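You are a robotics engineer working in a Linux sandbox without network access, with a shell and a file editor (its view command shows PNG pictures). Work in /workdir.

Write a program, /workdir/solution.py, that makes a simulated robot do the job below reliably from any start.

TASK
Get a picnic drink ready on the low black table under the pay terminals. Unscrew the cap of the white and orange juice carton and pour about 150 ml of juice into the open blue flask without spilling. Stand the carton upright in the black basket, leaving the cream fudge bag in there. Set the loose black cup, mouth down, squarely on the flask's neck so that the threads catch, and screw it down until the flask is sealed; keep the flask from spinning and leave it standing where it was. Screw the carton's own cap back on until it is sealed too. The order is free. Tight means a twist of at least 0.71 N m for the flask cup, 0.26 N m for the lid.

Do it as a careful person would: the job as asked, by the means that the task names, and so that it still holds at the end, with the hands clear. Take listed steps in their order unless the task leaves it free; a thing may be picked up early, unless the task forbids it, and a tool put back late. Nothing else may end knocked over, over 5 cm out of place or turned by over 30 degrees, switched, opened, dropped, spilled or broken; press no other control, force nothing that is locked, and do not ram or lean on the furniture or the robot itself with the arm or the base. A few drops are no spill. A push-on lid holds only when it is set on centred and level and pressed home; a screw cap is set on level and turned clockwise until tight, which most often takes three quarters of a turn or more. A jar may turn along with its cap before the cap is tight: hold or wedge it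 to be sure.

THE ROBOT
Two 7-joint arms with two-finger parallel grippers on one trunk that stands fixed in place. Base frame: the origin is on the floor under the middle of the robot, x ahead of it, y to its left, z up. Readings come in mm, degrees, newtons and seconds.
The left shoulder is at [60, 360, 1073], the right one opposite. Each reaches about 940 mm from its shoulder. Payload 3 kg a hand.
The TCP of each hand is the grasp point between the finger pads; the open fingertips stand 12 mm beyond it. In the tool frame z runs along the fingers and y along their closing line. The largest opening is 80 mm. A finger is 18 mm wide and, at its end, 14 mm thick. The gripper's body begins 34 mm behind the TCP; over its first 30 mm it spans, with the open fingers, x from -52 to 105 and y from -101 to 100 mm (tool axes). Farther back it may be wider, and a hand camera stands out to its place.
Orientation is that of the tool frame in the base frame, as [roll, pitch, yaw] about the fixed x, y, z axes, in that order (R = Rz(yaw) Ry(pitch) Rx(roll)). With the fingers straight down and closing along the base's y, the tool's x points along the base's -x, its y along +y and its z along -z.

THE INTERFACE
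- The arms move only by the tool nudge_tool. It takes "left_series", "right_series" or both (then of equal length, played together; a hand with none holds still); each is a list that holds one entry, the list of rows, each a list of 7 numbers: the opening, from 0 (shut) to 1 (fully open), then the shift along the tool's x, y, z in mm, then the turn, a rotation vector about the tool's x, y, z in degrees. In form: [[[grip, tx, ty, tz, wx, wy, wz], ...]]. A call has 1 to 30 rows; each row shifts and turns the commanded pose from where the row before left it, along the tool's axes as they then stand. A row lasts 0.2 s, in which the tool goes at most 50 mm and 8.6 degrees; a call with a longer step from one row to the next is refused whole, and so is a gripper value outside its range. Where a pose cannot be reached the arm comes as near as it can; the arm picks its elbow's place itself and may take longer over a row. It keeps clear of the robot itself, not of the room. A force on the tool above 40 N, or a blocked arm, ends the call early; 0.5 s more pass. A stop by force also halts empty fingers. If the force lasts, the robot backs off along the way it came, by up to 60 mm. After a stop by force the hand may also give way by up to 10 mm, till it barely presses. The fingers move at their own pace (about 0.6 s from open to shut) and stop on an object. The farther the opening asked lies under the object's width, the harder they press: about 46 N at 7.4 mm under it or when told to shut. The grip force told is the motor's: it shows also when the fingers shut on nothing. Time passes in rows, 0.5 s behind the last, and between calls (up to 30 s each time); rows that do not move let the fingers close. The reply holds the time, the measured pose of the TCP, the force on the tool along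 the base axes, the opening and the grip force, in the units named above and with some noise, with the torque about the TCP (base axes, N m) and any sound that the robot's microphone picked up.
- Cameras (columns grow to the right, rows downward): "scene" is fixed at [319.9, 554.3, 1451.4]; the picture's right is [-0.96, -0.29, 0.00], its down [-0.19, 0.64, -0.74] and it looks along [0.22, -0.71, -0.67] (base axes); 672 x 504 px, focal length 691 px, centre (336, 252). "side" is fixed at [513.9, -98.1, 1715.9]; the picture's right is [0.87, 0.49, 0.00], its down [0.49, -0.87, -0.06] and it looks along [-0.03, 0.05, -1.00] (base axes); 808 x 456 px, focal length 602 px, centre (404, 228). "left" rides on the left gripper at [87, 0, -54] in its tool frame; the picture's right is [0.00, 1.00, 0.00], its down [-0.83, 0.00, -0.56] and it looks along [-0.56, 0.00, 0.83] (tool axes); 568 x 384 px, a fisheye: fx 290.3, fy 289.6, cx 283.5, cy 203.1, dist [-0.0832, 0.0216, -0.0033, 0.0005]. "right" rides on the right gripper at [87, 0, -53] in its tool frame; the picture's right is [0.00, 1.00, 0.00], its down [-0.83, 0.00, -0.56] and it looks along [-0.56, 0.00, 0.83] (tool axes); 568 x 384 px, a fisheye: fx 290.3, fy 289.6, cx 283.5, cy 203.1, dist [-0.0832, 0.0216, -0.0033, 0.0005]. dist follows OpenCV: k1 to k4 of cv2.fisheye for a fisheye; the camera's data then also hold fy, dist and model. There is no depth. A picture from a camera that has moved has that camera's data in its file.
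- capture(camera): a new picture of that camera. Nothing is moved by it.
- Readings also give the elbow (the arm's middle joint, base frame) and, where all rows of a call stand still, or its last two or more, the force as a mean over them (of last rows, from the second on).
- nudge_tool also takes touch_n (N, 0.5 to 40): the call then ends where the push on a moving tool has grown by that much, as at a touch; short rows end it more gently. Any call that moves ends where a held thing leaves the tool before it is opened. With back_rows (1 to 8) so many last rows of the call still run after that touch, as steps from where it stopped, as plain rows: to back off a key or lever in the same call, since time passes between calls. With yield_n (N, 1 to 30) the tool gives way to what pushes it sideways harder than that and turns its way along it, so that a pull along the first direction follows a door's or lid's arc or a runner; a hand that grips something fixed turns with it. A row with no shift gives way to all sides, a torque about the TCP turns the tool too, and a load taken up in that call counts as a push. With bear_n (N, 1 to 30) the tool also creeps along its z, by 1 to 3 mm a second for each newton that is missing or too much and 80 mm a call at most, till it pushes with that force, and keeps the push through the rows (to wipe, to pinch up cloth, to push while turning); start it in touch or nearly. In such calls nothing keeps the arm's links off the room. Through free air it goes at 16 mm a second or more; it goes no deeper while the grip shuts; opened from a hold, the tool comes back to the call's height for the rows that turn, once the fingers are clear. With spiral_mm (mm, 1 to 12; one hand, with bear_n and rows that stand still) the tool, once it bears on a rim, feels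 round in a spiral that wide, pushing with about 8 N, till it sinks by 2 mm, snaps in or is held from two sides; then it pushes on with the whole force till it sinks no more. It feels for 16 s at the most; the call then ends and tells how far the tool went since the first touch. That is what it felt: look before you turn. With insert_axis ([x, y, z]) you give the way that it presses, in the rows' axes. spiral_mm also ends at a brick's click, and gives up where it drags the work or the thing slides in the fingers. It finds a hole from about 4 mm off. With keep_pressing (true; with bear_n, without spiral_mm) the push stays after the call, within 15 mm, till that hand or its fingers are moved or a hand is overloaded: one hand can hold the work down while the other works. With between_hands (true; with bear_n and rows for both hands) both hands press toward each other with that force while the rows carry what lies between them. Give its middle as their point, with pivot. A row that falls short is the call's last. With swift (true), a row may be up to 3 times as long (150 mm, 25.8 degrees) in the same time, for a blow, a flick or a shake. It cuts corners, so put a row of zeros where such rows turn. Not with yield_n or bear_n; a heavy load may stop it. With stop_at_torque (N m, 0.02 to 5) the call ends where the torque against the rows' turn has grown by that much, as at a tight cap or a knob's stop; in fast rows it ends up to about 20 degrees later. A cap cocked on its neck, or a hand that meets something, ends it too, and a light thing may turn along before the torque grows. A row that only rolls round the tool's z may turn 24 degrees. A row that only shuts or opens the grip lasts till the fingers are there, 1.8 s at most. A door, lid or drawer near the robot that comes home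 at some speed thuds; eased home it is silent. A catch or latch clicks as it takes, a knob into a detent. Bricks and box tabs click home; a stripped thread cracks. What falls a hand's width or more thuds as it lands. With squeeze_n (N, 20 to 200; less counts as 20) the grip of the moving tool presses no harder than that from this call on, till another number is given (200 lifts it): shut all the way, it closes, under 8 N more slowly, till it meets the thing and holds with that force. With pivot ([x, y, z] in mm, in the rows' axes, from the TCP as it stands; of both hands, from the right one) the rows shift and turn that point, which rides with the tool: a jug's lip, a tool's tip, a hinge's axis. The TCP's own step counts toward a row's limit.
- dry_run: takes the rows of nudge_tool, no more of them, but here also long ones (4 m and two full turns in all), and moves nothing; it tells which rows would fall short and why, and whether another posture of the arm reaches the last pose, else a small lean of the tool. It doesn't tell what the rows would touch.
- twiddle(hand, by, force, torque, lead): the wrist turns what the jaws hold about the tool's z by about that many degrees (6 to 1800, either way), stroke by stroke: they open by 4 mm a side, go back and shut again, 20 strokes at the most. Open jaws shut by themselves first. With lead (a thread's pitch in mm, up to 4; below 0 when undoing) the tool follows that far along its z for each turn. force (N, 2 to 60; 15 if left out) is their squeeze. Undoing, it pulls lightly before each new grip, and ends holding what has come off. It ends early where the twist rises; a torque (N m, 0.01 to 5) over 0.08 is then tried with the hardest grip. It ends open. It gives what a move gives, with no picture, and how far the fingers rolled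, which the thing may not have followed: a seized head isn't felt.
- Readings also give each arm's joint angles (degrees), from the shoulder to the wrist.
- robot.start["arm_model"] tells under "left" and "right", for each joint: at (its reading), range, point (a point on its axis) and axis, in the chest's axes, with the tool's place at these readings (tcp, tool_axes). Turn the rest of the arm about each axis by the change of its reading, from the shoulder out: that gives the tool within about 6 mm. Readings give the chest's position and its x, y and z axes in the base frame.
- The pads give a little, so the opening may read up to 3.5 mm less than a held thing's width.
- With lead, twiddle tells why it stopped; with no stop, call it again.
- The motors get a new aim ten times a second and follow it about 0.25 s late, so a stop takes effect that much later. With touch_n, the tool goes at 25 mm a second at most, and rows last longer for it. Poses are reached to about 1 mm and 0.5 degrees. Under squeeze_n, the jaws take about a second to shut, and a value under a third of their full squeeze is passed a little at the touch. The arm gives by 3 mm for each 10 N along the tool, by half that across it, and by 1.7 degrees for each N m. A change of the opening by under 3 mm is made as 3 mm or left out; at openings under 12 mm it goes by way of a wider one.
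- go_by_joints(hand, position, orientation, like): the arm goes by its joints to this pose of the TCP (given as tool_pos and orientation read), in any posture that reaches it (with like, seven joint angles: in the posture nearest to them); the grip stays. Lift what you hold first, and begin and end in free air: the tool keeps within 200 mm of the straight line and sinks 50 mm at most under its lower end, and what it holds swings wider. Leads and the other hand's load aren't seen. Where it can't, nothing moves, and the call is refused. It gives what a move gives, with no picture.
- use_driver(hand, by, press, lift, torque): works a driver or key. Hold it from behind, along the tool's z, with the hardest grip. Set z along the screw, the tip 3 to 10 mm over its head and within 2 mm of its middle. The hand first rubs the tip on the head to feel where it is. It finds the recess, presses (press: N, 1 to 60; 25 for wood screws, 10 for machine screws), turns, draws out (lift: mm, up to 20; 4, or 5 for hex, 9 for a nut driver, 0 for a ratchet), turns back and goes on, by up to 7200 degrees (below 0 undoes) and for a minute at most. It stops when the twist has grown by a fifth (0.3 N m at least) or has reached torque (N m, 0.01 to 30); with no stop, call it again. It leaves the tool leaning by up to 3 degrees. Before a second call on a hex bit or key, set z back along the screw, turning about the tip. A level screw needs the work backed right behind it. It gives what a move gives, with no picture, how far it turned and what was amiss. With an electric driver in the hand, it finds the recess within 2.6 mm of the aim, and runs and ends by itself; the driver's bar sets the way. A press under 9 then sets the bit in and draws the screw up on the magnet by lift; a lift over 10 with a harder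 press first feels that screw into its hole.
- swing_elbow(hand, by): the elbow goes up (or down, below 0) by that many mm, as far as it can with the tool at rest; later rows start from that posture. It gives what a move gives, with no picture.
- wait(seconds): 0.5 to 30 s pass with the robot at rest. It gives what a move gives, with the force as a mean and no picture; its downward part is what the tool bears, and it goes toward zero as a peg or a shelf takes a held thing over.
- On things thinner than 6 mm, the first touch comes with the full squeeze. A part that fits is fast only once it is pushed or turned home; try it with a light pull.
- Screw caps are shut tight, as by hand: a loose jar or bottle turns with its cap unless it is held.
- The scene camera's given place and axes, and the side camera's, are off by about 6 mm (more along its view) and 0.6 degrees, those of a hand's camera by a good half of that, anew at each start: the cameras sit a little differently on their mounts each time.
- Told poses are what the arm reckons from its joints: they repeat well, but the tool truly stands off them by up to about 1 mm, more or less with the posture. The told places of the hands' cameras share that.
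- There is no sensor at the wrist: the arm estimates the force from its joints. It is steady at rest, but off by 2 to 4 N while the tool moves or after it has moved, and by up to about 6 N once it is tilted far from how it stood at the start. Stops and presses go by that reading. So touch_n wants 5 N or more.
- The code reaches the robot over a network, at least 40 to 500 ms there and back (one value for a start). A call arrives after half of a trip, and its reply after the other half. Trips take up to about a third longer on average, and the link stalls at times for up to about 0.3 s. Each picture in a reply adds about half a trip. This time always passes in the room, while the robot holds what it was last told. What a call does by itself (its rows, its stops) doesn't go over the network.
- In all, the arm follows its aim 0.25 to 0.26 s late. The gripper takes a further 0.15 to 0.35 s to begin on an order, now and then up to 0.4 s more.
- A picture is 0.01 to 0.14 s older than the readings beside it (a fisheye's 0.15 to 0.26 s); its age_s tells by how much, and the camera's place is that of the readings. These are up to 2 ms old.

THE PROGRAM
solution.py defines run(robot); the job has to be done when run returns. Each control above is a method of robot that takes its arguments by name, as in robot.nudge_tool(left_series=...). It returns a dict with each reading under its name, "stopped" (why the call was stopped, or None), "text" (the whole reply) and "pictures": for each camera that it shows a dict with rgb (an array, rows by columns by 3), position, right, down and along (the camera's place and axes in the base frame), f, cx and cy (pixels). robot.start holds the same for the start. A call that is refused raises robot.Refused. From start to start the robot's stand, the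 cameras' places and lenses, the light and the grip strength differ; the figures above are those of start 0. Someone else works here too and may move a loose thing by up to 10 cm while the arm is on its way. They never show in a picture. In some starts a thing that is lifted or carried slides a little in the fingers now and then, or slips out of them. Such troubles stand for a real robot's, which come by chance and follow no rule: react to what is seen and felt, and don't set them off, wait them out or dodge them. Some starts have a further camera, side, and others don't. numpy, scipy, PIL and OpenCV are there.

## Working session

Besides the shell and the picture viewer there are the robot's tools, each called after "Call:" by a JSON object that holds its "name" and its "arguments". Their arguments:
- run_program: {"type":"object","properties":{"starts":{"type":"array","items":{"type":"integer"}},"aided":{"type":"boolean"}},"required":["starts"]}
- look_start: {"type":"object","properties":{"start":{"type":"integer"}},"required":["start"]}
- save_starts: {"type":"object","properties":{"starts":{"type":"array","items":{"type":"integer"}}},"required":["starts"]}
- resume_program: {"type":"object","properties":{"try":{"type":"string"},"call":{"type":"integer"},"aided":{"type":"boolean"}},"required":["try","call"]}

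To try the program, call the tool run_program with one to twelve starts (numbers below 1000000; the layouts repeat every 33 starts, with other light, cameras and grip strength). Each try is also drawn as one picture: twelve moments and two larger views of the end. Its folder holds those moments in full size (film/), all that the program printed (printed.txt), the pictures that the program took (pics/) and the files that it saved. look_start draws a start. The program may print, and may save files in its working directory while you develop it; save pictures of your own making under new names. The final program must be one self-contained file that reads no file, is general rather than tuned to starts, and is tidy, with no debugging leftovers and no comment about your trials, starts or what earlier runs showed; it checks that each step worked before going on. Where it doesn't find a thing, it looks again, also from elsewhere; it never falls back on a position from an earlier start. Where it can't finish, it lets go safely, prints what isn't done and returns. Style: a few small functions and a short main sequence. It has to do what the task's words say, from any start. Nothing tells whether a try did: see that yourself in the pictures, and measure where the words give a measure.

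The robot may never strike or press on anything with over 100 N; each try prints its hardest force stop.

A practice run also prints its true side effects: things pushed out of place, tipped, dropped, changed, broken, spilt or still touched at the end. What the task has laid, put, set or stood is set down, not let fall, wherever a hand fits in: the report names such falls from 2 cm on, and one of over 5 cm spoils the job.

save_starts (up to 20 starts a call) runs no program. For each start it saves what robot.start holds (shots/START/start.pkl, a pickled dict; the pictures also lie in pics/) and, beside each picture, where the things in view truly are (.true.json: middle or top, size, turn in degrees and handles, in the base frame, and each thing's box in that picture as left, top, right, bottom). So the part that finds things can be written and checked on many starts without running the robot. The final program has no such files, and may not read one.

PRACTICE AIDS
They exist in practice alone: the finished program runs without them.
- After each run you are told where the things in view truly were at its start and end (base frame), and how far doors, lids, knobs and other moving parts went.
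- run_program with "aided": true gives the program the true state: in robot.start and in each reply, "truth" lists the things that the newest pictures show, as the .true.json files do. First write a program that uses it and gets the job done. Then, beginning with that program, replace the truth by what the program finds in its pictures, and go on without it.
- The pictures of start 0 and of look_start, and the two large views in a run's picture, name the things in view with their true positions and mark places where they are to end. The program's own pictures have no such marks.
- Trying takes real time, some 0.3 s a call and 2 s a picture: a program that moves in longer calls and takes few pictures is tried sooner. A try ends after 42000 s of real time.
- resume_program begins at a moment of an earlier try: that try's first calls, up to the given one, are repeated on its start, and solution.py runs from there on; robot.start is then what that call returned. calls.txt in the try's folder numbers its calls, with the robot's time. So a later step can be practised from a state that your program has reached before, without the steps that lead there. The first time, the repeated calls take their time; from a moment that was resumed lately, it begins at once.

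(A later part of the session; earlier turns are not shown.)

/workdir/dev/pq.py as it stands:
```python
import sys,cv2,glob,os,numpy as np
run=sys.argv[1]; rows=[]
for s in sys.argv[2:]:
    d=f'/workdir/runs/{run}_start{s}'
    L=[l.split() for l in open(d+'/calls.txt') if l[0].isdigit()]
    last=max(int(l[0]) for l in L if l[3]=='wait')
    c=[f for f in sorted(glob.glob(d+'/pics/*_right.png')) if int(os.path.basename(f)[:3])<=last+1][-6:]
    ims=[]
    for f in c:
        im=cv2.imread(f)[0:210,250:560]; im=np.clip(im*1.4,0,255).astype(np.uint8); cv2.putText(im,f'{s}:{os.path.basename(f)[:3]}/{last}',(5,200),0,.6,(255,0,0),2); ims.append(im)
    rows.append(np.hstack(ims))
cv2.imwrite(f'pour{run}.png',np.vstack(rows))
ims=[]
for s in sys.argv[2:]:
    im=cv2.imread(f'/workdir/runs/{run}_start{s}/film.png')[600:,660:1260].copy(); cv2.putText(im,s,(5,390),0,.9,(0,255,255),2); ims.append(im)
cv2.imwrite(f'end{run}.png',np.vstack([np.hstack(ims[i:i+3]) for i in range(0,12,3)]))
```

View /workdir/dev/end028.png

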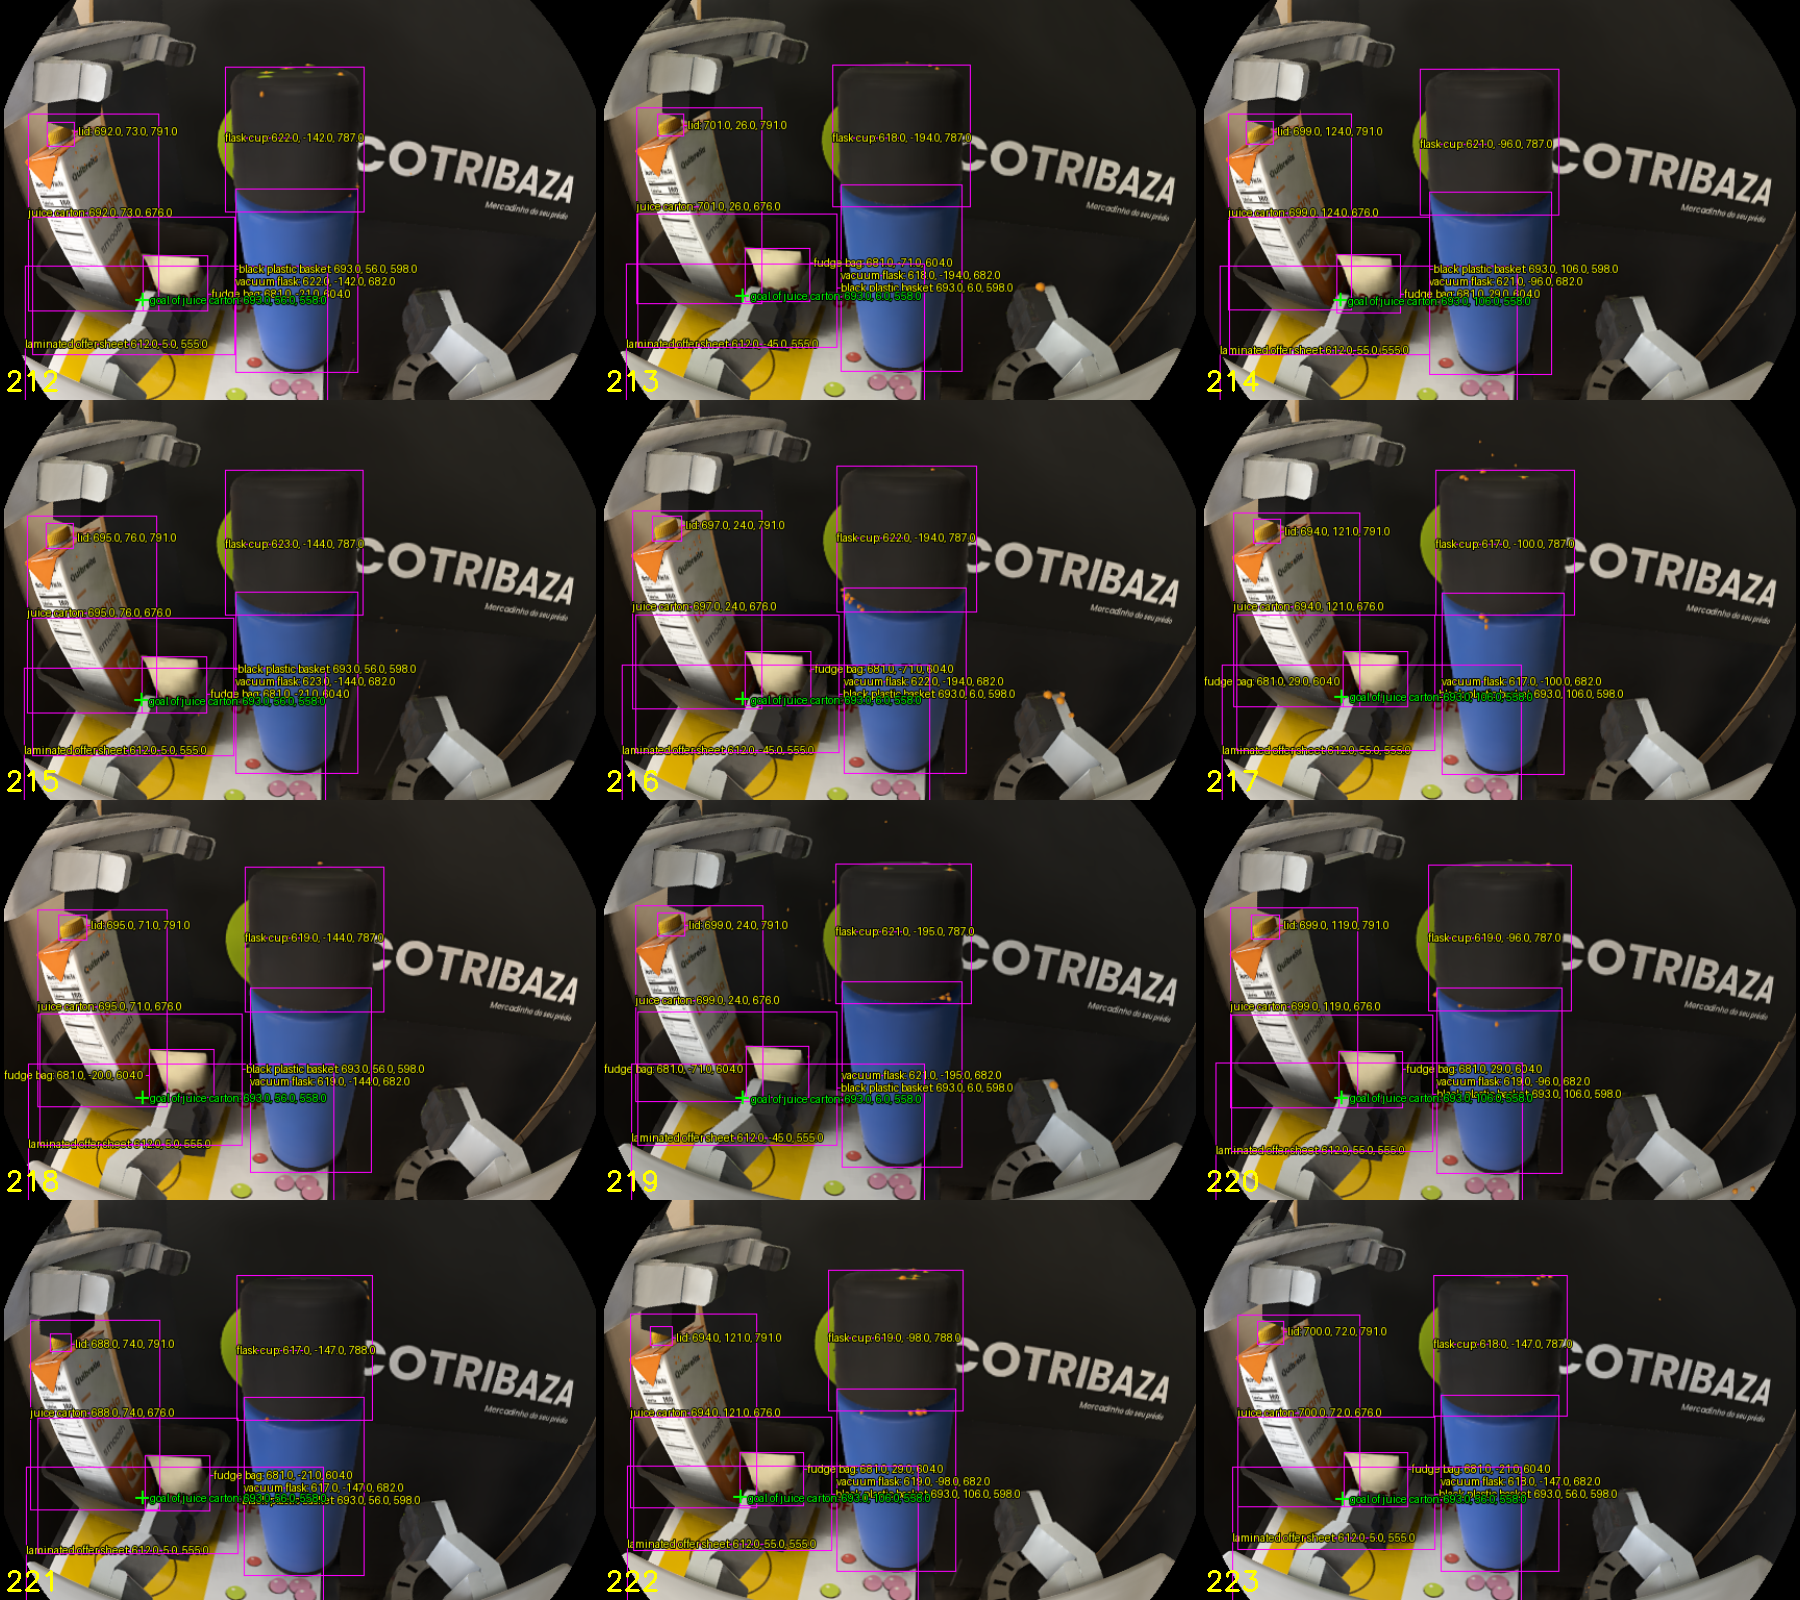

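Call:
{"name": "run_program", "arguments": {"starts": [224,225,226,227,228,229,230,231,232,233,234,235]}}

```text
start 224: the program ran to its end; ended at 447 s after 265 calls; force stops 0; side effects: none; picture: runs/029_start224/film.png
truly, at the start (base frame, mm): juice carton middle [570.0, 180.0, 672.0], turned 180.0 degrees; vacuum flask middle [619.0, -95.0, 682.0], turned 180.0 degrees; black plastic basket top [693.0, 106.0, 558.0], turned -101.0 degrees; left terminal finish key middle [616.0, -161.0, 1010.0], slid to -0.0 (shut 0.0, open 3.0); left terminal remove key middle [625.0, -133.0, 1010.0], slid to -0.0 (shut 0.0, open 3.0); left terminal cancel key middle [634.0, -106.0, 1010.0], slid to -0.0 (shut 0.0, open 3.0); right terminal cancel key middle [531.0, -419.0, 1010.0], slid to -0.0 (shut 0.0, open 3.0); right terminal remove key middle [521.0, -447.0, 1010.0], slid to -0.0 (shut 0.0, open 3.0); right terminal finish key middle [512.0, -474.0, 1010.0], slid to -0.0 (shut 0.0, open 3.0); lid middle [570.0, 180.0, 787.0], turned 180.0 degrees
truly, at the end (base frame, mm): juice carton middle [699.0, 119.0, 676.0], turned 169.0 degrees; vacuum flask middle [619.0, -96.0, 682.0], turned 173.0 degrees; black plastic basket top [693.0, 105.0, 558.0], turned -101.0 degrees; flask cup middle [619.0, -96.0, 787.0], turned 173.0 degrees; lid middle [699.0, 119.0, 791.0], turned 79.0 degrees; left terminal cancel key middle [634.0, -106.0, 1010.0], slid to -0.0 (shut 0.0, open 3.0); left terminal remove key middle [625.0, -133.0, 1010.0], slid to -0.0 (shut 0.0, open 3.0); fudge bag middle [681.0, 29.0, 604.0], turned -99.0 degrees; laminated offer sheet middle [612.0, 55.0, 555.0], turned -101.0 degrees; black plastic basket middle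 [693.0, 105.0, 598.0], turned -105.0 degrees; crumpled carrier bag middle [545.0, 4.0, 353.0], its own corners [[473.0, -91.0, 323.0], [571.0, -112.0, 350.0], [638.0, 91.0, 353.0], [521.0, 123.0, 323.0]], 62% lying open
truly, parts that move: left terminal finish key slides from 0 (shut) to 3 (open) mm: -0 at the start, -0 to -0 on the way, -0 at the end; left terminal remove key slides from 0 (shut) to 3 (open) mm: -0 at the start, -0 to -0 on the way, -0 at the end; left terminal cancel key slides from 0 (shut) to 3 (open) mm: -0 at the start, -0 to -0 on the way, -0 at the end; right terminal cancel key slides from 0 (shut) to 3 (open) mm: -0 at the start, -0 to -0 on the way, -0 at the end; right terminal remove key slides from 0 (shut) to 3 (open) mm: -0 at the start, -0 to -0 on the way, -0 at the end; right terminal finish key slides from 0 (shut) to 3 (open) mm: -0 at the start, -0 to -0 on the way, -0 at the end
Poured about 150 ml.
Done: the juice is in the flask, the carton is in the basket, and both are sealed.

start 225: the program ran to its end; ended at 486 s after 293 calls; force stops 0; side effects: none; picture: runs/029_start225/film.png
truly, at the start (base frame, mm): juice carton middle [570.0, 130.0, 672.0], turned 180.0 degrees; vacuum flask middle [619.0, -145.0, 682.0], turned 180.0 degrees; black plastic basket top [693.0, 56.0, 558.0], turned -101.0 degrees; left terminal finish key middle [616.0, -211.0, 1010.0], slid to -0.0 (shut 0.0, open 3.0); left terminal remove key middle [625.0, -183.0, 1010.0], slid to -0.0 (shut 0.0, open 3.0); left terminal cancel key middle [634.0, -156.0, 1010.0], slid to -0.0 (shut 0.0, open 3.0); right terminal cancel key middle [531.0, -469.0, 1010.0], slid to -0.0 (shut 0.0, open 3.0); right terminal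 remove key middle [521.0, -497.0, 1010.0], slid to -0.0 (shut 0.0, open 3.0); lid middle [570.0, 130.0, 787.0], turned 180.0 degrees; right terminal finish key middle [512.0, -524.0, 1010.0], slid to -0.0 (shut 0.0, open 3.0)
truly, at the end (base frame, mm): juice carton middle [697.0, 76.0, 676.0], turned 169.0 degrees; vacuum flask middle [616.0, -147.0, 682.0], turned 175.0 degrees; black plastic basket top [693.0, 56.0, 558.0], turned -101.0 degrees; flask cup middle [616.0, -147.0, 788.0], turned 174.0 degrees; lid middle [697.0, 76.0, 791.0], turned 80.0 degrees; left terminal cancel key middle [634.0, -156.0, 1010.0], slid to -0.0 (shut 0.0, open 3.0); left terminal remove key middle [625.0, -183.0, 1010.0], slid to -0.0 (shut 0.0, open 3.0); left terminal finish key middle [616.0, -211.0, 1010.0], slid to -0.0 (shut 0.0, open 3.0); fudge bag middle [681.0, -21.0, 604.0], turned -99.0 degrees; laminated offer sheet middle [612.0, 5.0, 555.0], turned -101.0 degrees; black plastic basket middle [693.0, 56.0, 598.0], turned -105.0 degrees; right terminal cancel key middle [531.0, -469.0, 1010.0], slid to -0.0 (shut 0.0, open 3.0); right terminal remove key middle [521.0, -497.0, 1010.0], slid to -0.0 (shut 0.0, open 3.0)
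truly, parts that move: left terminal finish key slides from 0 (shut) to 3 (open) mm: -0 at the start, -0 to -0 on the way, -0 at the end; left terminal remove key slides from 0 (shut) to 3 (open) mm: -0 at the start, -0 to -0 on the way, -0 at the end; left terminal cancel key slides from 0 (shut) to 3 (open) mm: -0 at the start, -0 to -0 on the way, -0 at the end; right terminal cancel key slides from 0 (shut) to 3 (open) mm: -0 at the start, -0 to -0 on the way, -0 at the end; right terminal remove key slides from 0 (shut) to 3 (open) mm: -0 at the start, -0 to -0 on the way, -0 at the end; right terminal finish key slides from 0 (shut) to 3 (open) mm: -0 at the start, -0 to -0 on the way, -0 at the end
Once more: the carton slipped out of the fingers.
Poured about 152 ml.
Once more: the cup slipped out of the fingers.
Done: the juice is in the flask, the carton is in the basket, and both are sealed.

start 226: the program ran to its end; ended at 470 s after 274 calls; force stops 0; side effects: none; picture: runs/029_start226/film.png
truly, at the start (base frame, mm): juice carton middle [570.0, 130.0, 672.0], turned 180.0 degrees; vacuum flask middle [619.0, -145.0, 682.0], turned 180.0 degrees; black plastic basket top [693.0, 56.0, 558.0], turned -101.0 degrees; left terminal finish key middle [616.0, -211.0, 1010.0], slid to -0.0 (shut 0.0, open 3.0); left terminal remove key middle [625.0, -183.0, 1010.0], slid to -0.0 (shut 0.0, open 3.0); left terminal cancel key middle [634.0, -156.0, 1010.0], slid to -0.0 (shut 0.0, open 3.0); right terminal cancel key middle [531.0, -469.0, 1010.0], slid to -0.0 (shut 0.0, open 3.0); lid middle [570.0, 130.0, 787.0], turned 180.0 degrees
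truly, at the end (base frame, mm): juice carton middle [696.0, 74.0, 676.0], turned 169.0 degrees; vacuum flask middle [620.0, -144.0, 682.0], turned 172.0 degrees; black plastic basket top [693.0, 56.0, 558.0], turned -101.0 degrees; flask cup middle [620.0, -144.0, 787.0], turned 172.0 degrees; lid middle [696.0, 74.0, 791.0], turned 86.0 degrees; left terminal cancel key middle [634.0, -156.0, 1010.0], slid to -0.0 (shut 0.0, open 3.0); left terminal remove key middle [625.0, -183.0, 1010.0], slid to -0.0 (shut 0.0, open 3.0); left terminal finish key middle [616.0, -211.0, 1010.0], slid to -0.0 (shut 0.0, open 3.0); fudge bag middle [681.0, -21.0, 604.0], turned -99.0 degrees; laminated offer sheet middle [612.0, 5.0, 555.0], turned -100.0 degrees; black plastic basket middle [693.0, 56.0, 598.0], turned -105.0 degrees; crumpled carrier bag middle [545.0, -46.0, 353.0], its own corners [[473.0, -141.0, 323.0], [571.0, -162.0, 350.0], [638.0, 41.0, 353.0], [521.0, 73.0, 323.0]], 62% lying open; right terminal cancel key middle [531.0, -469.0, 1010.0], slid to -0.0 (shut 0.0, open 3.0); right terminal remove key middle [521.0, -497.0, 1010.0], slid to -0.0 (shut 0.0, open 3.0)
truly, parts that move: left terminal finish key slides from 0 (shut) to 3 (open) mm: -0 at the start, -0 to -0 on the way, -0 at the end; left terminal remove key slides from 0 (shut) to 3 (open) mm: -0 at the start, -0 to -0 on the way, -0 at the end; left terminal cancel key slides from 0 (shut) to 3 (open) mm: -0 at the start, -0 to -0 on the way, -0 at the end; right terminal cancel key slides from 0 (shut) to 3 (open) mm: -0 at the start, -0 to -0 on the way, -0 at the end; right terminal remove key slides from 0 (shut) to 3 (open) mm: -0 at the start, -0 to -0 on the way, -0 at the end; right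 terminal finish key slides from 0 (shut) to 3 (open) mm: -0 at the start, -0 to -0 on the way, -0 at the end
Poured about 149 ml.
Done: the juice is in the flask, the carton is in the basket, and both are sealed.

start 227: the program ran to its end; ended at 554 s after 299 calls; force stops 0; side effects: none; picture: runs/029_start227/film.png
truly, at the start (base frame, mm): juice carton middle [570.0, 130.0, 672.0], turned 180.0 degrees; vacuum flask middle [619.0, -145.0, 682.0], turned 180.0 degrees; black plastic basket top [693.0, 56.0, 558.0], turned -101.0 degrees; left terminal finish key middle [616.0, -211.0, 1010.0], slid to -0.0 (shut 0.0, open 3.0); left terminal remove key middle [625.0, -183.0, 1010.0], slid to -0.0 (shut 0.0, open 3.0); left terminal cancel key middle [634.0, -156.0, 1010.0], slid to -0.0 (shut 0.0, open 3.0); right terminal cancel key middle [531.0, -469.0, 1010.0], slid to -0.0 (shut 0.0, open 3.0); lid middle [570.0, 130.0, 787.0], turned 180.0 degrees; right terminal remove key middle [521.0, -497.0, 1010.0], slid to -0.0 (shut 0.0, open 3.0); right terminal finish key middle [512.0, -524.0, 1010.0], slid to -0.0 (shut 0.0, open 3.0)
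truly, at the end (base frame, mm): juice carton middle [693.0, 77.0, 676.0], turned 169.0 degrees; vacuum flask middle [620.0, -146.0, 682.0], turned 175.0 degrees; black plastic basket top [693.0, 56.0, 558.0], turned -101.0 degrees; flask cup middle [620.0, -146.0, 787.0], turned 174.0 degrees; lid middle [693.0, 77.0, 791.0], turned 69.0 degrees; left terminal cancel key middle [634.0, -156.0, 1010.0], slid to -0.0 (shut 0.0, open 3.0); left terminal remove key middle [625.0, -183.0, 1010.0], slid to -0.0 (shut 0.0, open 3.0); left terminal finish key middle [616.0, -211.0, 1010.0], slid to -0.0 (shut 0.0, open 3.0); fudge bag middle [681.0, -21.0, 604.0], turned -99.0 degrees; laminated offer sheet middle [612.0, 5.0, 555.0], turned -101.0 degrees; black plastic basket middle [693.0, 56.0, 598.0], turned -105.0 degrees; crumpled carrier bag middle [545.0, -46.0, 353.0], its own corners [[473.0, -141.0, 323.0], [571.0, -162.0, 350.0], [638.0, 41.0, 353.0], [521.0, 73.0, 323.0]], 62% lying open; right terminal remove key middle [521.0, -497.0, 1010.0], slid to -0.0 (shut 0.0, open 3.0)
truly, parts that move: left terminal finish key slides from 0 (shut) to 3 (open) mm: -0 at the start, -0 to -0 on the way, -0 at the end; left terminal remove key slides from 0 (shut) to 3 (open) mm: -0 at the start, -0 to -0 on the way, -0 at the end; left terminal cancel key slides from 0 (shut) to 3 (open) mm: -0 at the start, -0 to -0 on the way, -0 at the end; right terminal cancel key slides from 0 (shut) to 3 (open) mm: -0 at the start, -0 to -0 on the way, -0 at the end; right terminal remove key slides from 0 (shut) to 3 (open) mm: -0 at the start, -0 to -0 on the way, -0 at the end; right terminal finish key slides from 0 (shut) to 3 (open) mm: -0 at the start, -0 to -0 on the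 way, -0 at the end
Once more: the carton slid in the fingers.
Once more: the carton slid in the fingers.
Poured about 151 ml.
Done: the juice is in the flask, the carton is in the basket, and both are sealed.

start 228: the program ran to its end; ended at 441 s after 269 calls; force stops 0; side effects: none; picture: runs/029_start228/film.png
truly, at the start (base frame, mm): juice carton middle [570.0, 130.0, 672.0], turned 180.0 degrees; vacuum flask middle [619.0, -145.0, 682.0], turned 180.0 degrees; black plastic basket top [693.0, 56.0, 558.0], turned -101.0 degrees; left terminal finish key middle [616.0, -211.0, 1010.0], slid to -0.0 (shut 0.0, open 3.0); left terminal remove key middle [625.0, -183.0, 1010.0], slid to -0.0 (shut 0.0, open 3.0); left terminal cancel key middle [634.0, -156.0, 1010.0], slid to -0.0 (shut 0.0, open 3.0); right terminal cancel key middle [531.0, -469.0, 1010.0], slid to -0.0 (shut 0.0, open 3.0); right terminal remove key middle [521.0, -497.0, 1010.0], slid to -0.0 (shut 0.0, open 3.0); right terminal finish key middle [512.0, -524.0, 1010.0], slid to -0.0 (shut 0.0, open 3.0); lid middle [570.0, 130.0, 787.0], turned 180.0 degrees
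truly, at the end (base frame, mm): juice carton middle [700.0, 71.0, 676.0], turned 170.0 degrees; vacuum flask middle [618.0, -145.0, 682.0], turned 175.0 degrees; black plastic basket top [693.0, 56.0, 558.0], turned -101.0 degrees; flask cup middle [618.0, -145.0, 787.0], turned 174.0 degrees; lid middle [700.0, 71.0, 791.0], turned 70.0 degrees; left terminal cancel key middle [634.0, -156.0, 1010.0], slid to -0.0 (shut 0.0, open 3.0); left terminal remove key middle [625.0, -183.0, 1010.0], slid to -0.0 (shut 0.0, open 3.0); left terminal finish key middle [616.0, -211.0, 1010.0], slid to -0.0 (shut 0.0, open 3.0); fudge bag middle [681.0, -21.0, 604.0], turned -99.0 degrees; laminated offer sheet middle [612.0, 5.0, 555.0], turned -101.0 degrees; black plastic basket middle [693.0, 56.0, 598.0], turned -105.0 degrees; right terminal cancel key middle [531.0, -469.0, 1010.0], slid to -0.0 (shut 0.0, open 3.0)
truly, parts that move: left terminal finish key slides from 0 (shut) to 3 (open) mm: -0 at the start, -0 to -0 on the way, -0 at the end; left terminal remove key slides from 0 (shut) to 3 (open) mm: -0 at the start, -0 to -0 on the way, -0 at the end; left terminal cancel key slides from 0 (shut) to 3 (open) mm: -0 at the start, -0 to -0 on the way, -0 at the end; right terminal cancel key slides from 0 (shut) to 3 (open) mm: -0 at the start, -0 to -0 on the way, -0 at the end; right terminal remove key slides from 0 (shut) to 3 (open) mm: -0 at the start, -0 to -0 on the way, -0 at the end; right terminal finish key slides from 0 (shut) to 3 (open) mm: -0 at the start, -0 to -0 on the way, -0 at the end
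Poured about 151 ml.
Done: the juice is in the flask, the carton is in the basket, and both are sealed.

start 229: the program ran to its end; ended at 490 s after 259 calls; force stops 0; side effects: none; picture: runs/029_start229/film.png
truly, at the start (base frame, mm): juice carton middle [570.0, 130.0, 672.0], turned 180.0 degrees; vacuum flask middle [619.0, -145.0, 682.0], turned -180.0 degrees; black plastic basket top [693.0, 56.0, 558.0], turned -101.0 degrees; left terminal finish key middle [616.0, -211.0, 1010.0], slid to -0.0 (shut 0.0, open 3.0); left terminal remove key middle [625.0, -183.0, 1010.0], slid to -0.0 (shut 0.0, open 3.0); left terminal cancel key middle [634.0, -156.0, 1010.0], slid to -0.0 (shut 0.0, open 3.0); right terminal cancel key middle [531.0, -469.0, 1010.0], slid to -0.0 (shut 0.0, open 3.0); lid middle [570.0, 130.0, 787.0], turned 180.0 degrees; right terminal remove key middle [522.0, -497.0, 1010.0], slid to -0.0 (shut 0.0, open 3.0); right terminal finish key middle [513.0, -524.0, 1010.0], slid to -0.0 (shut 0.0, open 3.0)
truly, at the end (base frame, mm): juice carton middle [695.0, 74.0, 676.0], turned 170.0 degrees; vacuum flask middle [621.0, -147.0, 682.0], turned 174.0 degrees; black plastic basket top [693.0, 56.0, 558.0], turned -101.0 degrees; flask cup middle [621.0, -147.0, 787.0], turned 174.0 degrees; lid middle [695.0, 74.0, 791.0], turned 82.0 degrees; left terminal cancel key middle [634.0, -156.0, 1010.0], slid to -0.0 (shut 0.0, open 3.0); left terminal remove key middle [625.0, -183.0, 1010.0], slid to -0.0 (shut 0.0, open 3.0); left terminal finish key middle [616.0, -211.0, 1010.0], slid to -0.0 (shut 0.0, open 3.0); fudge bag middle [681.0, -21.0, 604.0], turned -99.0 degrees; laminated offer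 sheet middle [612.0, 5.0, 555.0], turned -100.0 degrees; black plastic basket middle [693.0, 56.0, 598.0], turned -105.0 degrees; crumpled carrier bag middle [545.0, -46.0, 353.0], its own corners [[473.0, -141.0, 323.0], [571.0, -161.0, 350.0], [638.0, 41.0, 353.0], [521.0, 73.0, 323.0]], 62% lying open; right terminal cancel key middle [531.0, -469.0, 1010.0], slid to -0.0 (shut 0.0, open 3.0); right terminal remove key middle [522.0, -497.0, 1010.0], slid to -0.0 (shut 0.0, open 3.0)
truly, parts that move: left terminal finish key slides from 0 (shut) to 3 (open) mm: -0 at the start, -0 to -0 on the way, -0 at the end; left terminal remove key slides from 0 (shut) to 3 (open) mm: -0 at the start, -0 to -0 on the way, -0 at the end; left terminal cancel key slides from 0 (shut) to 3 (open) mm: -0 at the start, -0 to -0 on the way, -0 at the end; right terminal cancel key slides from 0 (shut) to 3 (open) mm: -0 at the start, -0 to -0 on the way, -0 at the end; right terminal remove key slides from 0 (shut) to 3 (open) mm: -0 at the start, -0 to -0 on the way, -0 at the end; right terminal finish key slides from 0 (shut) to 3 (open) mm: -0 at the start, -0 to -0 on the way, -0 at the end
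Poured about 151 ml.
Done: the juice is in the flask, the carton is in the basket, and both are sealed.

start 230: the program ran to its end; ended at 597 s after 296 calls; force stops 0; side effects: none; picture: runs/029_start230/film.png
truly, at the start (base frame, mm): juice carton middle [570.0, 130.0, 672.0], turned 180.0 degrees; vacuum flask middle [619.0, -145.0, 682.0], turned 180.0 degrees; black plastic basket top [693.0, 56.0, 558.0], turned -101.0 degrees; left terminal finish key middle [616.0, -211.0, 1010.0], slid to -0.0 (shut 0.0, open 3.0); left terminal remove key middle [625.0, -183.0, 1010.0], slid to -0.0 (shut 0.0, open 3.0); left terminal cancel key middle [634.0, -156.0, 1010.0], slid to -0.0 (shut 0.0, open 3.0); right terminal cancel key middle [531.0, -469.0, 1010.0], slid to -0.0 (shut 0.0, open 3.0); right terminal remove key middle [521.0, -497.0, 1010.0], slid to -0.0 (shut 0.0, open 3.0); right terminal finish key middle [512.0, -524.0, 1010.0], slid to -0.0 (shut 0.0, open 3.0); lid middle [570.0, 130.0, 787.0], turned 180.0 degrees
truly, at the end (base frame, mm): juice carton middle [698.0, 72.0, 676.0], turned 169.0 degrees; vacuum flask middle [619.0, -149.0, 682.0], turned 175.0 degrees; black plastic basket top [693.0, 56.0, 558.0], turned -101.0 degrees; flask cup middle [619.0, -149.0, 787.0], turned 175.0 degrees; lid middle [698.0, 72.0, 791.0], turned 76.0 degrees; left terminal cancel key middle [634.0, -156.0, 1010.0], slid to -0.0 (shut 0.0, open 3.0); left terminal remove key middle [625.0, -183.0, 1010.0], slid to -0.0 (shut 0.0, open 3.0); left terminal finish key middle [616.0, -211.0, 1010.0], slid to -0.0 (shut 0.0, open 3.0); fudge bag middle [681.0, -21.0, 604.0], turned -99.0 degrees; laminated offer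 sheet middle [612.0, 5.0, 555.0], turned -101.0 degrees; black plastic basket middle [693.0, 56.0, 598.0], turned -105.0 degrees; right terminal cancel key middle [531.0, -469.0, 1010.0], slid to -0.0 (shut 0.0, open 3.0); right terminal remove key middle [521.0, -497.0, 1010.0], slid to -0.0 (shut 0.0, open 3.0)
truly, parts that move: left terminal finish key slides from 0 (shut) to 3 (open) mm: -0 at the start, -0 to -0 on the way, -0 at the end; left terminal remove key slides from 0 (shut) to 3 (open) mm: -0 at the start, -0 to -0 on the way, -0 at the end; left terminal cancel key slides from 0 (shut) to 3 (open) mm: -0 at the start, -0 to -0 on the way, -0 at the end; right terminal cancel key slides from 0 (shut) to 3 (open) mm: -0 at the start, -0 to -0 on the way, -0 at the end; right terminal remove key slides from 0 (shut) to 3 (open) mm: -0 at the start, -0 to -0 on the way, -0 at the end; right terminal finish key slides from 0 (shut) to 3 (open) mm: -0 at the start, -0 to -0 on the way, -0 at the end
Once more: the carton slid in the fingers.
Once more: the carton slid in the fingers.
Poured about 151 ml.
Done: the juice is in the flask, the carton is in the basket, and both are sealed.

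start 231: the program ran to its end; ended at 429 s after 259 calls; force stops 0; side effects: none; picture: runs/029_start231/film.png
truly, at the start (base frame, mm): juice carton middle [570.0, 80.0, 672.0], turned 180.0 degrees; vacuum flask middle [619.0, -195.0, 682.0], turned -180.0 degrees; black plastic basket top [693.0, 6.0, 558.0], turned -101.0 degrees; left terminal finish key middle [616.0, -261.0, 1010.0], slid to -0.0 (shut 0.0, open 3.0); left terminal remove key middle [625.0, -233.0, 1010.0], slid to -0.0 (shut 0.0, open 3.0); left terminal cancel key middle [634.0, -206.0, 1010.0], slid to -0.0 (shut 0.0, open 3.0); right terminal cancel key middle [531.0, -519.0, 1010.0], slid to -0.0 (shut 0.0, open 3.0); right terminal remove key middle [522.0, -547.0, 1010.0], slid to -0.0 (shut 0.0, open 3.0); right terminal finish key middle [513.0, -574.0, 1010.0], slid to -0.0 (shut 0.0, open 3.0); lid middle [570.0, 80.0, 787.0], turned 180.0 degrees
truly, at the end (base frame, mm): juice carton middle [697.0, 28.0, 676.0], turned 170.0 degrees; vacuum flask middle [617.0, -199.0, 682.0], turned 174.0 degrees; black plastic basket top [693.0, 6.0, 558.0], turned -101.0 degrees; flask cup middle [617.0, -199.0, 788.0], turned 179.0 degrees; lid middle [697.0, 28.0, 791.0], turned 82.0 degrees; left terminal cancel key middle [634.0, -206.0, 1010.0], slid to -0.0 (shut 0.0, open 3.0); left terminal remove key middle [625.0, -233.0, 1010.0], slid to -0.0 (shut 0.0, open 3.0); left terminal finish key middle [616.0, -261.0, 1010.0], slid to -0.0 (shut 0.0, open 3.0); fudge bag middle [681.0, -71.0, 604.0], turned -99.0 degrees; laminated offer sheet middle [612.0, -45.0, 555.0], turned -101.0 degrees; black plastic basket middle [693.0, 6.0, 598.0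], turned -105.0 degrees; right terminal remove key middle [522.0, -547.0, 1010.0], slid to -0.0 (shut 0.0, open 3.0)
truly, parts that move: left terminal finish key slides from 0 (shut) to 3 (open) mm: -0 at the start, -0 to -0 on the way, -0 at the end; left terminal remove key slides from 0 (shut) to 3 (open) mm: -0 at the start, -0 to -0 on the way, -0 at the end; left terminal cancel key slides from 0 (shut) to 3 (open) mm: -0 at the start, -0 to -0 on the way, -0 at the end; right terminal cancel key slides from 0 (shut) to 3 (open) mm: -0 at the start, -0 to -0 on the way, -0 at the end; right terminal remove key slides from 0 (shut) to 3 (open) mm: -0 at the start, -0 to -0 on the way, -0 at the end; right terminal finish key slides from 0 (shut) to 3 (open) mm: -0 at the start, -0 to -0 on the way, -0 at the end
Poured about 150 ml.
Done: the juice is in the flask, the carton is in the basket, and both are sealed.

start 232: the program ran to its end; ended at 482 s after 262 calls; force stops 0; side effects: none; picture: runs/029_start232/film.png
truly, at the start (base frame, mm): juice carton middle [570.0, 180.0, 672.0], turned 180.0 degrees; vacuum flask middle [619.0, -95.0, 682.0], turned 180.0 degrees; black plastic basket top [693.0, 106.0, 558.0], turned -101.0 degrees; left terminal finish key middle [616.0, -161.0, 1010.0], slid to -0.0 (shut 0.0, open 3.0); left terminal remove key middle [625.0, -133.0, 1010.0], slid to -0.0 (shut 0.0, open 3.0); left terminal cancel key middle [634.0, -106.0, 1010.0], slid to -0.0 (shut 0.0, open 3.0); right terminal cancel key middle [531.0, -419.0, 1010.0], slid to -0.0 (shut 0.0, open 3.0); right terminal remove key middle [521.0, -447.0, 1010.0], slid to -0.0 (shut 0.0, open 3.0); lid middle [570.0,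 180.0, 787.0], turned 180.0 degrees; right terminal finish key middle [512.0, -474.0, 1010.0], slid to -0.0 (shut 0.0, open 3.0)
truly, at the end (base frame, mm): juice carton middle [701.0, 124.0, 676.0], turned 169.0 degrees; vacuum flask middle [617.0, -97.0, 682.0], turned 176.0 degrees; black plastic basket top [693.0, 106.0, 558.0], turned -101.0 degrees; flask cup middle [617.0, -97.0, 787.0], turned 176.0 degrees; lid middle [701.0, 124.0, 791.0], turned 84.0 degrees; left terminal cancel key middle [634.0, -106.0, 1010.0], slid to -0.0 (shut 0.0, open 3.0); left terminal remove key middle [625.0, -133.0, 1010.0], slid to -0.0 (shut 0.0, open 3.0); left terminal finish key middle [616.0, -161.0, 1010.0], slid to -0.0 (shut 0.0, open 3.0); fudge bag middle [681.0, 29.0, 604.0], turned -99.0 degrees; laminated offer sheet middle [612.0, 55.0, 555.0], turned -101.0 degrees; black plastic basket middle [693.0, 106.0, 598.0], turned -105.0 degrees; right terminal cancel key middle [531.0, -419.0, 1010.0], slid to -0.0 (shut 0.0, open 3.0); right terminal remove key middle [521.0, -447.0, 1010.0], slid to -0.0 (shut 0.0, open 3.0)
truly, parts that move: left terminal finish key slides from 0 (shut) to 3 (open) mm: -0 at the start, -0 to -0 on the way, -0 at the end; left terminal remove key slides from 0 (shut) to 3 (open) mm: -0 at the start, -0 to -0 on the way, -0 at the end; left terminal cancel key slides from 0 (shut) to 3 (open) mm: -0 at the start, -0 to -0 on the way, -0 at the end; right terminal cancel key slides from 0 (shut) to 3 (open) mm: -0 at the start, -0 to -0 on the way, -0 at the end; right terminal remove key slides from 0 (shut) to 3 (open) mm: -0 at the start, -0 to -0 on the way, -0 at the end; right terminal finish key slides from 0 (shut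) to 3 (open) mm: -0 at the start, -0 to -0 on the way, -0 at the end
Poured about 152 ml.
Done: the juice is in the flask, the carton is in the basket, and both are sealed.

start 233: the program ran to its end; ended at 543 s after 260 calls; force stops 0; side effects: none; picture: runs/029_start233/film.png
truly, at the start (base frame, mm): juice carton middle [570.0, 130.0, 672.0], turned 180.0 degrees; vacuum flask middle [619.0, -145.0, 682.0], turned 180.0 degrees; black plastic basket top [693.0, 56.0, 558.0], turned -101.0 degrees; left terminal finish key middle [616.0, -211.0, 1010.0], slid to -0.0 (shut 0.0, open 3.0); left terminal remove key middle [625.0, -183.0, 1010.0], slid to -0.0 (shut 0.0, open 3.0); left terminal cancel key middle [634.0, -156.0, 1010.0], slid to -0.0 (shut 0.0, open 3.0); right terminal cancel key middle [531.0, -469.0, 1010.0], slid to -0.0 (shut 0.0, open 3.0); right terminal remove key middle [521.0, -497.0, 1010.0], slid to -0.0 (shut 0.0, open 3.0); lid middle [570.0, 130.0, 787.0], turned 180.0 degrees; right terminal finish key middle [512.0, -524.0, 1010.0], slid to -0.0 (shut 0.0, open 3.0)
truly, at the end (base frame, mm): juice carton middle [698.0, 72.0, 676.0], turned 169.0 degrees; vacuum flask middle [619.0, -145.0, 682.0], turned 173.0 degrees; black plastic basket top [693.0, 56.0, 558.0], turned -101.0 degrees; flask cup middle [619.0, -145.0, 787.0], turned 172.0 degrees; lid middle [698.0, 72.0, 791.0], turned 79.0 degrees; left terminal cancel key middle [634.0, -156.0, 1010.0], slid to -0.0 (shut 0.0, open 3.0); left terminal remove key middle [625.0, -183.0, 1010.0], slid to -0.0 (shut 0.0, open 3.0); left terminal finish key middle [616.0, -211.0, 1010.0], slid to -0.0 (shut 0.0, open 3.0); fudge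 bag middle [681.0, -21.0, 604.0], turned -99.0 degrees; laminated offer sheet middle [612.0, 5.0, 555.0], turned -101.0 degrees; black plastic basket middle [693.0, 56.0, 598.0], turned -105.0 degrees; right terminal cancel key middle [531.0, -469.0, 1010.0], slid to -0.0 (shut 0.0, open 3.0); right terminal remove key middle [521.0, -497.0, 1010.0], slid to -0.0 (shut 0.0, open 3.0)
truly, parts that move: left terminal finish key slides from 0 (shut) to 3 (open) mm: -0 at the start, -0 to -0 on the way, -0 at the end; left terminal remove key slides from 0 (shut) to 3 (open) mm: -0 at the start, -0 to -0 on the way, -0 at the end; left terminal cancel key slides from 0 (shut) to 3 (open) mm: -0 at the start, -0 to -0 on the way, -0 at the end; right terminal cancel key slides from 0 (shut) to 3 (open) mm: -0 at the start, -0 to -0 on the way, -0 at the end; right terminal remove key slides from 0 (shut) to 3 (open) mm: -0 at the start, -0 to -0 on the way, -0 at the end; right terminal finish key slides from 0 (shut) to 3 (open) mm: -0 at the start, -0 to -0 on the way, -0 at the end
Poured about 152 ml.
Done: the juice is in the flask, the carton is in the basket, and both are sealed.

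start 234: the program ran to its end; ended at 437 s after 275 calls; force stops 0; side effects: none; picture: runs/029_start234/film.png
truly, at the start (base frame, mm): juice carton middle [570.0, 80.0, 672.0], turned 180.0 degrees; vacuum flask middle [619.0, -195.0, 682.0], turned 180.0 degrees; black plastic basket top [693.0, 6.0, 558.0], turned -101.0 degrees; left terminal finish key middle [616.0, -261.0, 1010.0], slid to -0.0 (shut 0.0, open 3.0); left terminal remove key middle [625.0, -233.0, 1010.0], slid to -0.0 (shut 0.0, open 3.0); left terminal cancel key middle [634.0, -206.0, 1010.0], slid to -0.0 (shut 0.0, open 3.0); right terminal cancel key middle [531.0, -519.0, 1010.0], slid to -0.0 (shut 0.0, open 3.0); right terminal remove key middle [521.0, -547.0, 1010.0], slid to -0.0 (shut 0.0, open 3.0); right terminal finish key middle [512.0, -574.0, 1010.0], slid to -0.0 (shut 0.0, open 3.0); lid middle [570.0, 80.0, 787.0], turned 180.0 degrees
truly, at the end (base frame, mm): juice carton middle [698.0, 19.0, 676.0], turned 170.0 degrees; vacuum flask middle [618.0, -193.0, 682.0], turned 173.0 degrees; black plastic basket top [693.0, 6.0, 558.0], turned -101.0 degrees; flask cup middle [618.0, -193.0, 787.0], turned 169.0 degrees; lid middle [698.0, 19.0, 791.0], turned 74.0 degrees; left terminal cancel key middle [634.0, -206.0, 1010.0], slid to -0.0 (shut 0.0, open 3.0); left terminal remove key middle [625.0, -233.0, 1010.0], slid to -0.0 (shut 0.0, open 3.0); left terminal finish key middle [616.0, -261.0, 1010.0], slid to -0.0 (shut 0.0, open 3.0); fudge bag middle [681.0, -71.0, 604.0], turned -99.0 degrees; laminated offer sheet middle [612.0, -45.0, 555.0], turned -101.0 degrees; black plastic basket middle [693.0, 6.0, 598.0],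 turned -105.0 degrees; crumpled carrier bag middle [545.0, -96.0, 353.0], its own corners [[473.0, -191.0, 323.0], [571.0, -212.0, 350.0], [638.0, -9.0, 353.0], [521.0, 23.0, 323.0]], 62% lying open; right terminal cancel key middle [531.0, -519.0, 1010.0], slid to -0.0 (shut 0.0, open 3.0); right terminal remove key middle [521.0, -547.0, 1010.0], slid to -0.0 (shut 0.0, open 3.0)
truly, parts that move: left terminal finish key slides from 0 (shut) to 3 (open) mm: -0 at the start, -0 to -0 on the way, -0 at the end; left terminal remove key slides from 0 (shut) to 3 (open) mm: -0 at the start, -0 to -0 on the way, -0 at the end; left terminal cancel key slides from 0 (shut) to 3 (open) mm: -0 at the start, -0 to -0 on the way, -0 at the end; right terminal cancel key slides from 0 (shut) to 3 (open) mm: -0 at the start, -0 to -0 on the way, -0 at the end; right terminal remove key slides from 0 (shut) to 3 (open) mm: -0 at the start, -0 to -0 on the way, -0 at the end; right terminal finish key slides from 0 (shut) to 3 (open) mm: -0 at the start, -0 to -0 on the way, -0 at the end
Poured about 152 ml.
Done: the juice is in the flask, the carton is in the basket, and both are sealed.

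start 235: the program ran to its end; ended at 450 s after 270 calls; force stops 0; side effects: none; picture: runs/029_start235/film.png
truly, at the start (base frame, mm): juice carton middle [570.0, 180.0, 672.0], turned 180.0 degrees; vacuum flask middle [619.0, -95.0, 682.0], turned 180.0 degrees; black plastic basket top [693.0, 106.0, 558.0], turned -101.0 degrees; left terminal finish key middle [616.0, -161.0, 1010.0], slid to -0.0 (shut 0.0, open 3.0); left terminal remove key middle [625.0, -133.0, 1010.0], slid to -0.0 (shut 0.0, open 3.0); left terminal cancel key middle [634.0, -106.0, 1010.0], slid to -0.0 (shut 0.0, open 3.0); right terminal cancel key middle [531.0, -419.0, 1010.0], slid to -0.0 (shut 0.0, open 3.0); right terminal remove key middle [521.0, -447.0, 1010.0], slid to -0.0 (shut 0.0, open 3.0); lid middle [570.0, 180.0, 787.0], turned 180.0 degrees; right terminal finish key middle [512.0, -474.0, 1010.0], slid to -0.0 (shut 0.0, open 3.0)
truly, at the end (base frame, mm): juice carton middle [698.0, 124.0, 676.0], turned 170.0 degrees; vacuum flask middle [622.0, -93.0, 682.0], turned 172.0 degrees; black plastic basket top [693.0, 106.0, 558.0], turned -101.0 degrees; flask cup middle [622.0, -93.0, 787.0], turned 172.0 degrees; lid middle [698.0, 124.0, 791.0], turned 84.0 degrees; left terminal cancel key middle [634.0, -106.0, 1010.0], slid to -0.0 (shut 0.0, open 3.0); left terminal remove key middle [625.0, -133.0, 1010.0], slid to -0.0 (shut 0.0, open 3.0); left terminal finish key middle [616.0, -161.0, 1010.0], slid to -0.0 (shut 0.0, open 3.0); fudge bag middle [681.0, 29.0, 604.0], turned -99.0 degrees; laminated offer sheet middle [612.0, 55.0, 555.0], turned -101.0 degrees; black plastic basket middle [693.0, 106.0, 598.0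], turned -105.0 degrees; crumpled carrier bag middle [545.0, 4.0, 353.0], its own corners [[473.0, -91.0, 323.0], [571.0, -112.0, 350.0], [638.0, 91.0, 353.0], [521.0, 123.0, 323.0]], 62% lying open; right terminal cancel key middle [531.0, -419.0, 1010.0], slid to -0.0 (shut 0.0, open 3.0); right terminal remove key middle [521.0, -447.0, 1010.0], slid to -0.0 (shut 0.0, open 3.0)
truly, parts that move: left terminal finish key slides from 0 (shut) to 3 (open) mm: -0 at the start, -0 to -0 on the way, -0 at the end; left terminal remove key slides from 0 (shut) to 3 (open) mm: -0 at the start, -0 to -0 on the way, -0 at the end; left terminal cancel key slides from 0 (shut) to 3 (open) mm: -0 at the start, -0 to -0 on the way, -0 at the end; right terminal cancel key slides from 0 (shut) to 3 (open) mm: -0 at the start, -0 to -0 on the way, -0 at the end; right terminal remove key slides from 0 (shut) to 3 (open) mm: -0 at the start, -0 to -0 on the way, -0 at the end; right terminal finish key slides from 0 (shut) to 3 (open) mm: -0 at the start, -0 to -0 on the way, -0 at the end
Poured about 149 ml.
Done: the juice is in the flask, the carton is in the basket, and both are sealed.
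```

```bash
cd /workdir; cd dev; python3 pq.py 029 224 225 226 227 228 229 230 231 232 233 234 235; cd ..; tail -32 runs/029_start231/calls.txt | cut -c1-260; echo; sed -n 20,75p runs/029_start227/calls.txt | cut -c1-200
```

```text
228 377.5 s nudge_tool
229 380.4 s nudge_tool
230 382.5 s nudge_tool
231 384.7 s nudge_tool
232 386.4 s nudge_tool
233 391.0 s nudge_tool
234 392.1 s nudge_tool
235 394.5 s nudge_tool
236 396.2 s nudge_tool
237 399.9 s nudge_tool
238 401.5 s nudge_tool
239 403.7 s nudge_tool
240 405.4 s nudge_tool
241 408.5 s nudge_tool
242 409.3 s nudge_tool
243 410.3 s nudge_tool
244 412.2 s nudge_tool
245 413.9 s nudge_tool
246 415.2 s nudge_tool
247 416.0 s nudge_tool
248 416.8 s nudge_tool
249 417.6 s nudge_tool
250 418.3 s nudge_tool
251 419.1 s nudge_tool
252 419.9 s nudge_tool
253 420.7 s nudge_tool
254 421.4 s nudge_tool
255 422.2 s nudge_tool
256 423.2 s nudge_tool
257 425.0 s nudge_tool
258 426.0 s nudge_tool
259 428.8 s nudge_tool

20 33.2 s nudge_tool
21 64.1 s twiddle
22 66.0 s nudge_tool
23 66.2 s capture
24 71.0 s go_by_joints
25 73.5 s nudge_tool
26 73.7 s capture
27 75.2 s nudge_tool
28 82.0 s nudge_tool
29 88.6 s nudge_tool
30 90.9 s nudge_tool
31 92.2 s nudge_tool
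32 93.7 s nudge_tool
33 95.4 s nudge_tool
34 95.6 s capture
35 97.5 s nudge_tool
36 97.7 s capture
37 100.2 s nudge_tool
38 102.1 s nudge_tool
39 102.3 s capture
40 104.9 s nudge_tool
41 105.1 s capture
42 106.6 s nudge_tool
43 113.3 s nudge_tool
44 120.0 s nudge_tool
45 121.4 s nudge_tool
46 122.5 s nudge_tool
47 124.2 s nudge_tool
48 125.7 s nudge_tool
49 125.9 s capture
50 127.7 s nudge_tool
51 127.9 s capture
52 130.4 s nudge_tool
53 132.1 s nudge_tool
54 132.3 s capture
55 135.0 s nudge_tool
56 135.2 s capture
57 137.0 s nudge_tool
58 138.1 s nudge_tool
59 139.6 s nudge_tool
60 139.8 s capture
61 143.8 s nudge_tool
62 144.0 s capture
63 146.1 s nudge_tool
64 146.3 s capture
65 147.8 s wait
66 149.0 s wait
67 150.2 s wait
68 151.4 s wait
69 152.6 s wait
70 154.2 s nudge_tool
71 154.4 s capture
72 155.8 s wait
73 157.0 s wait
74 158.2 s wait
75 159.4 s wait
```

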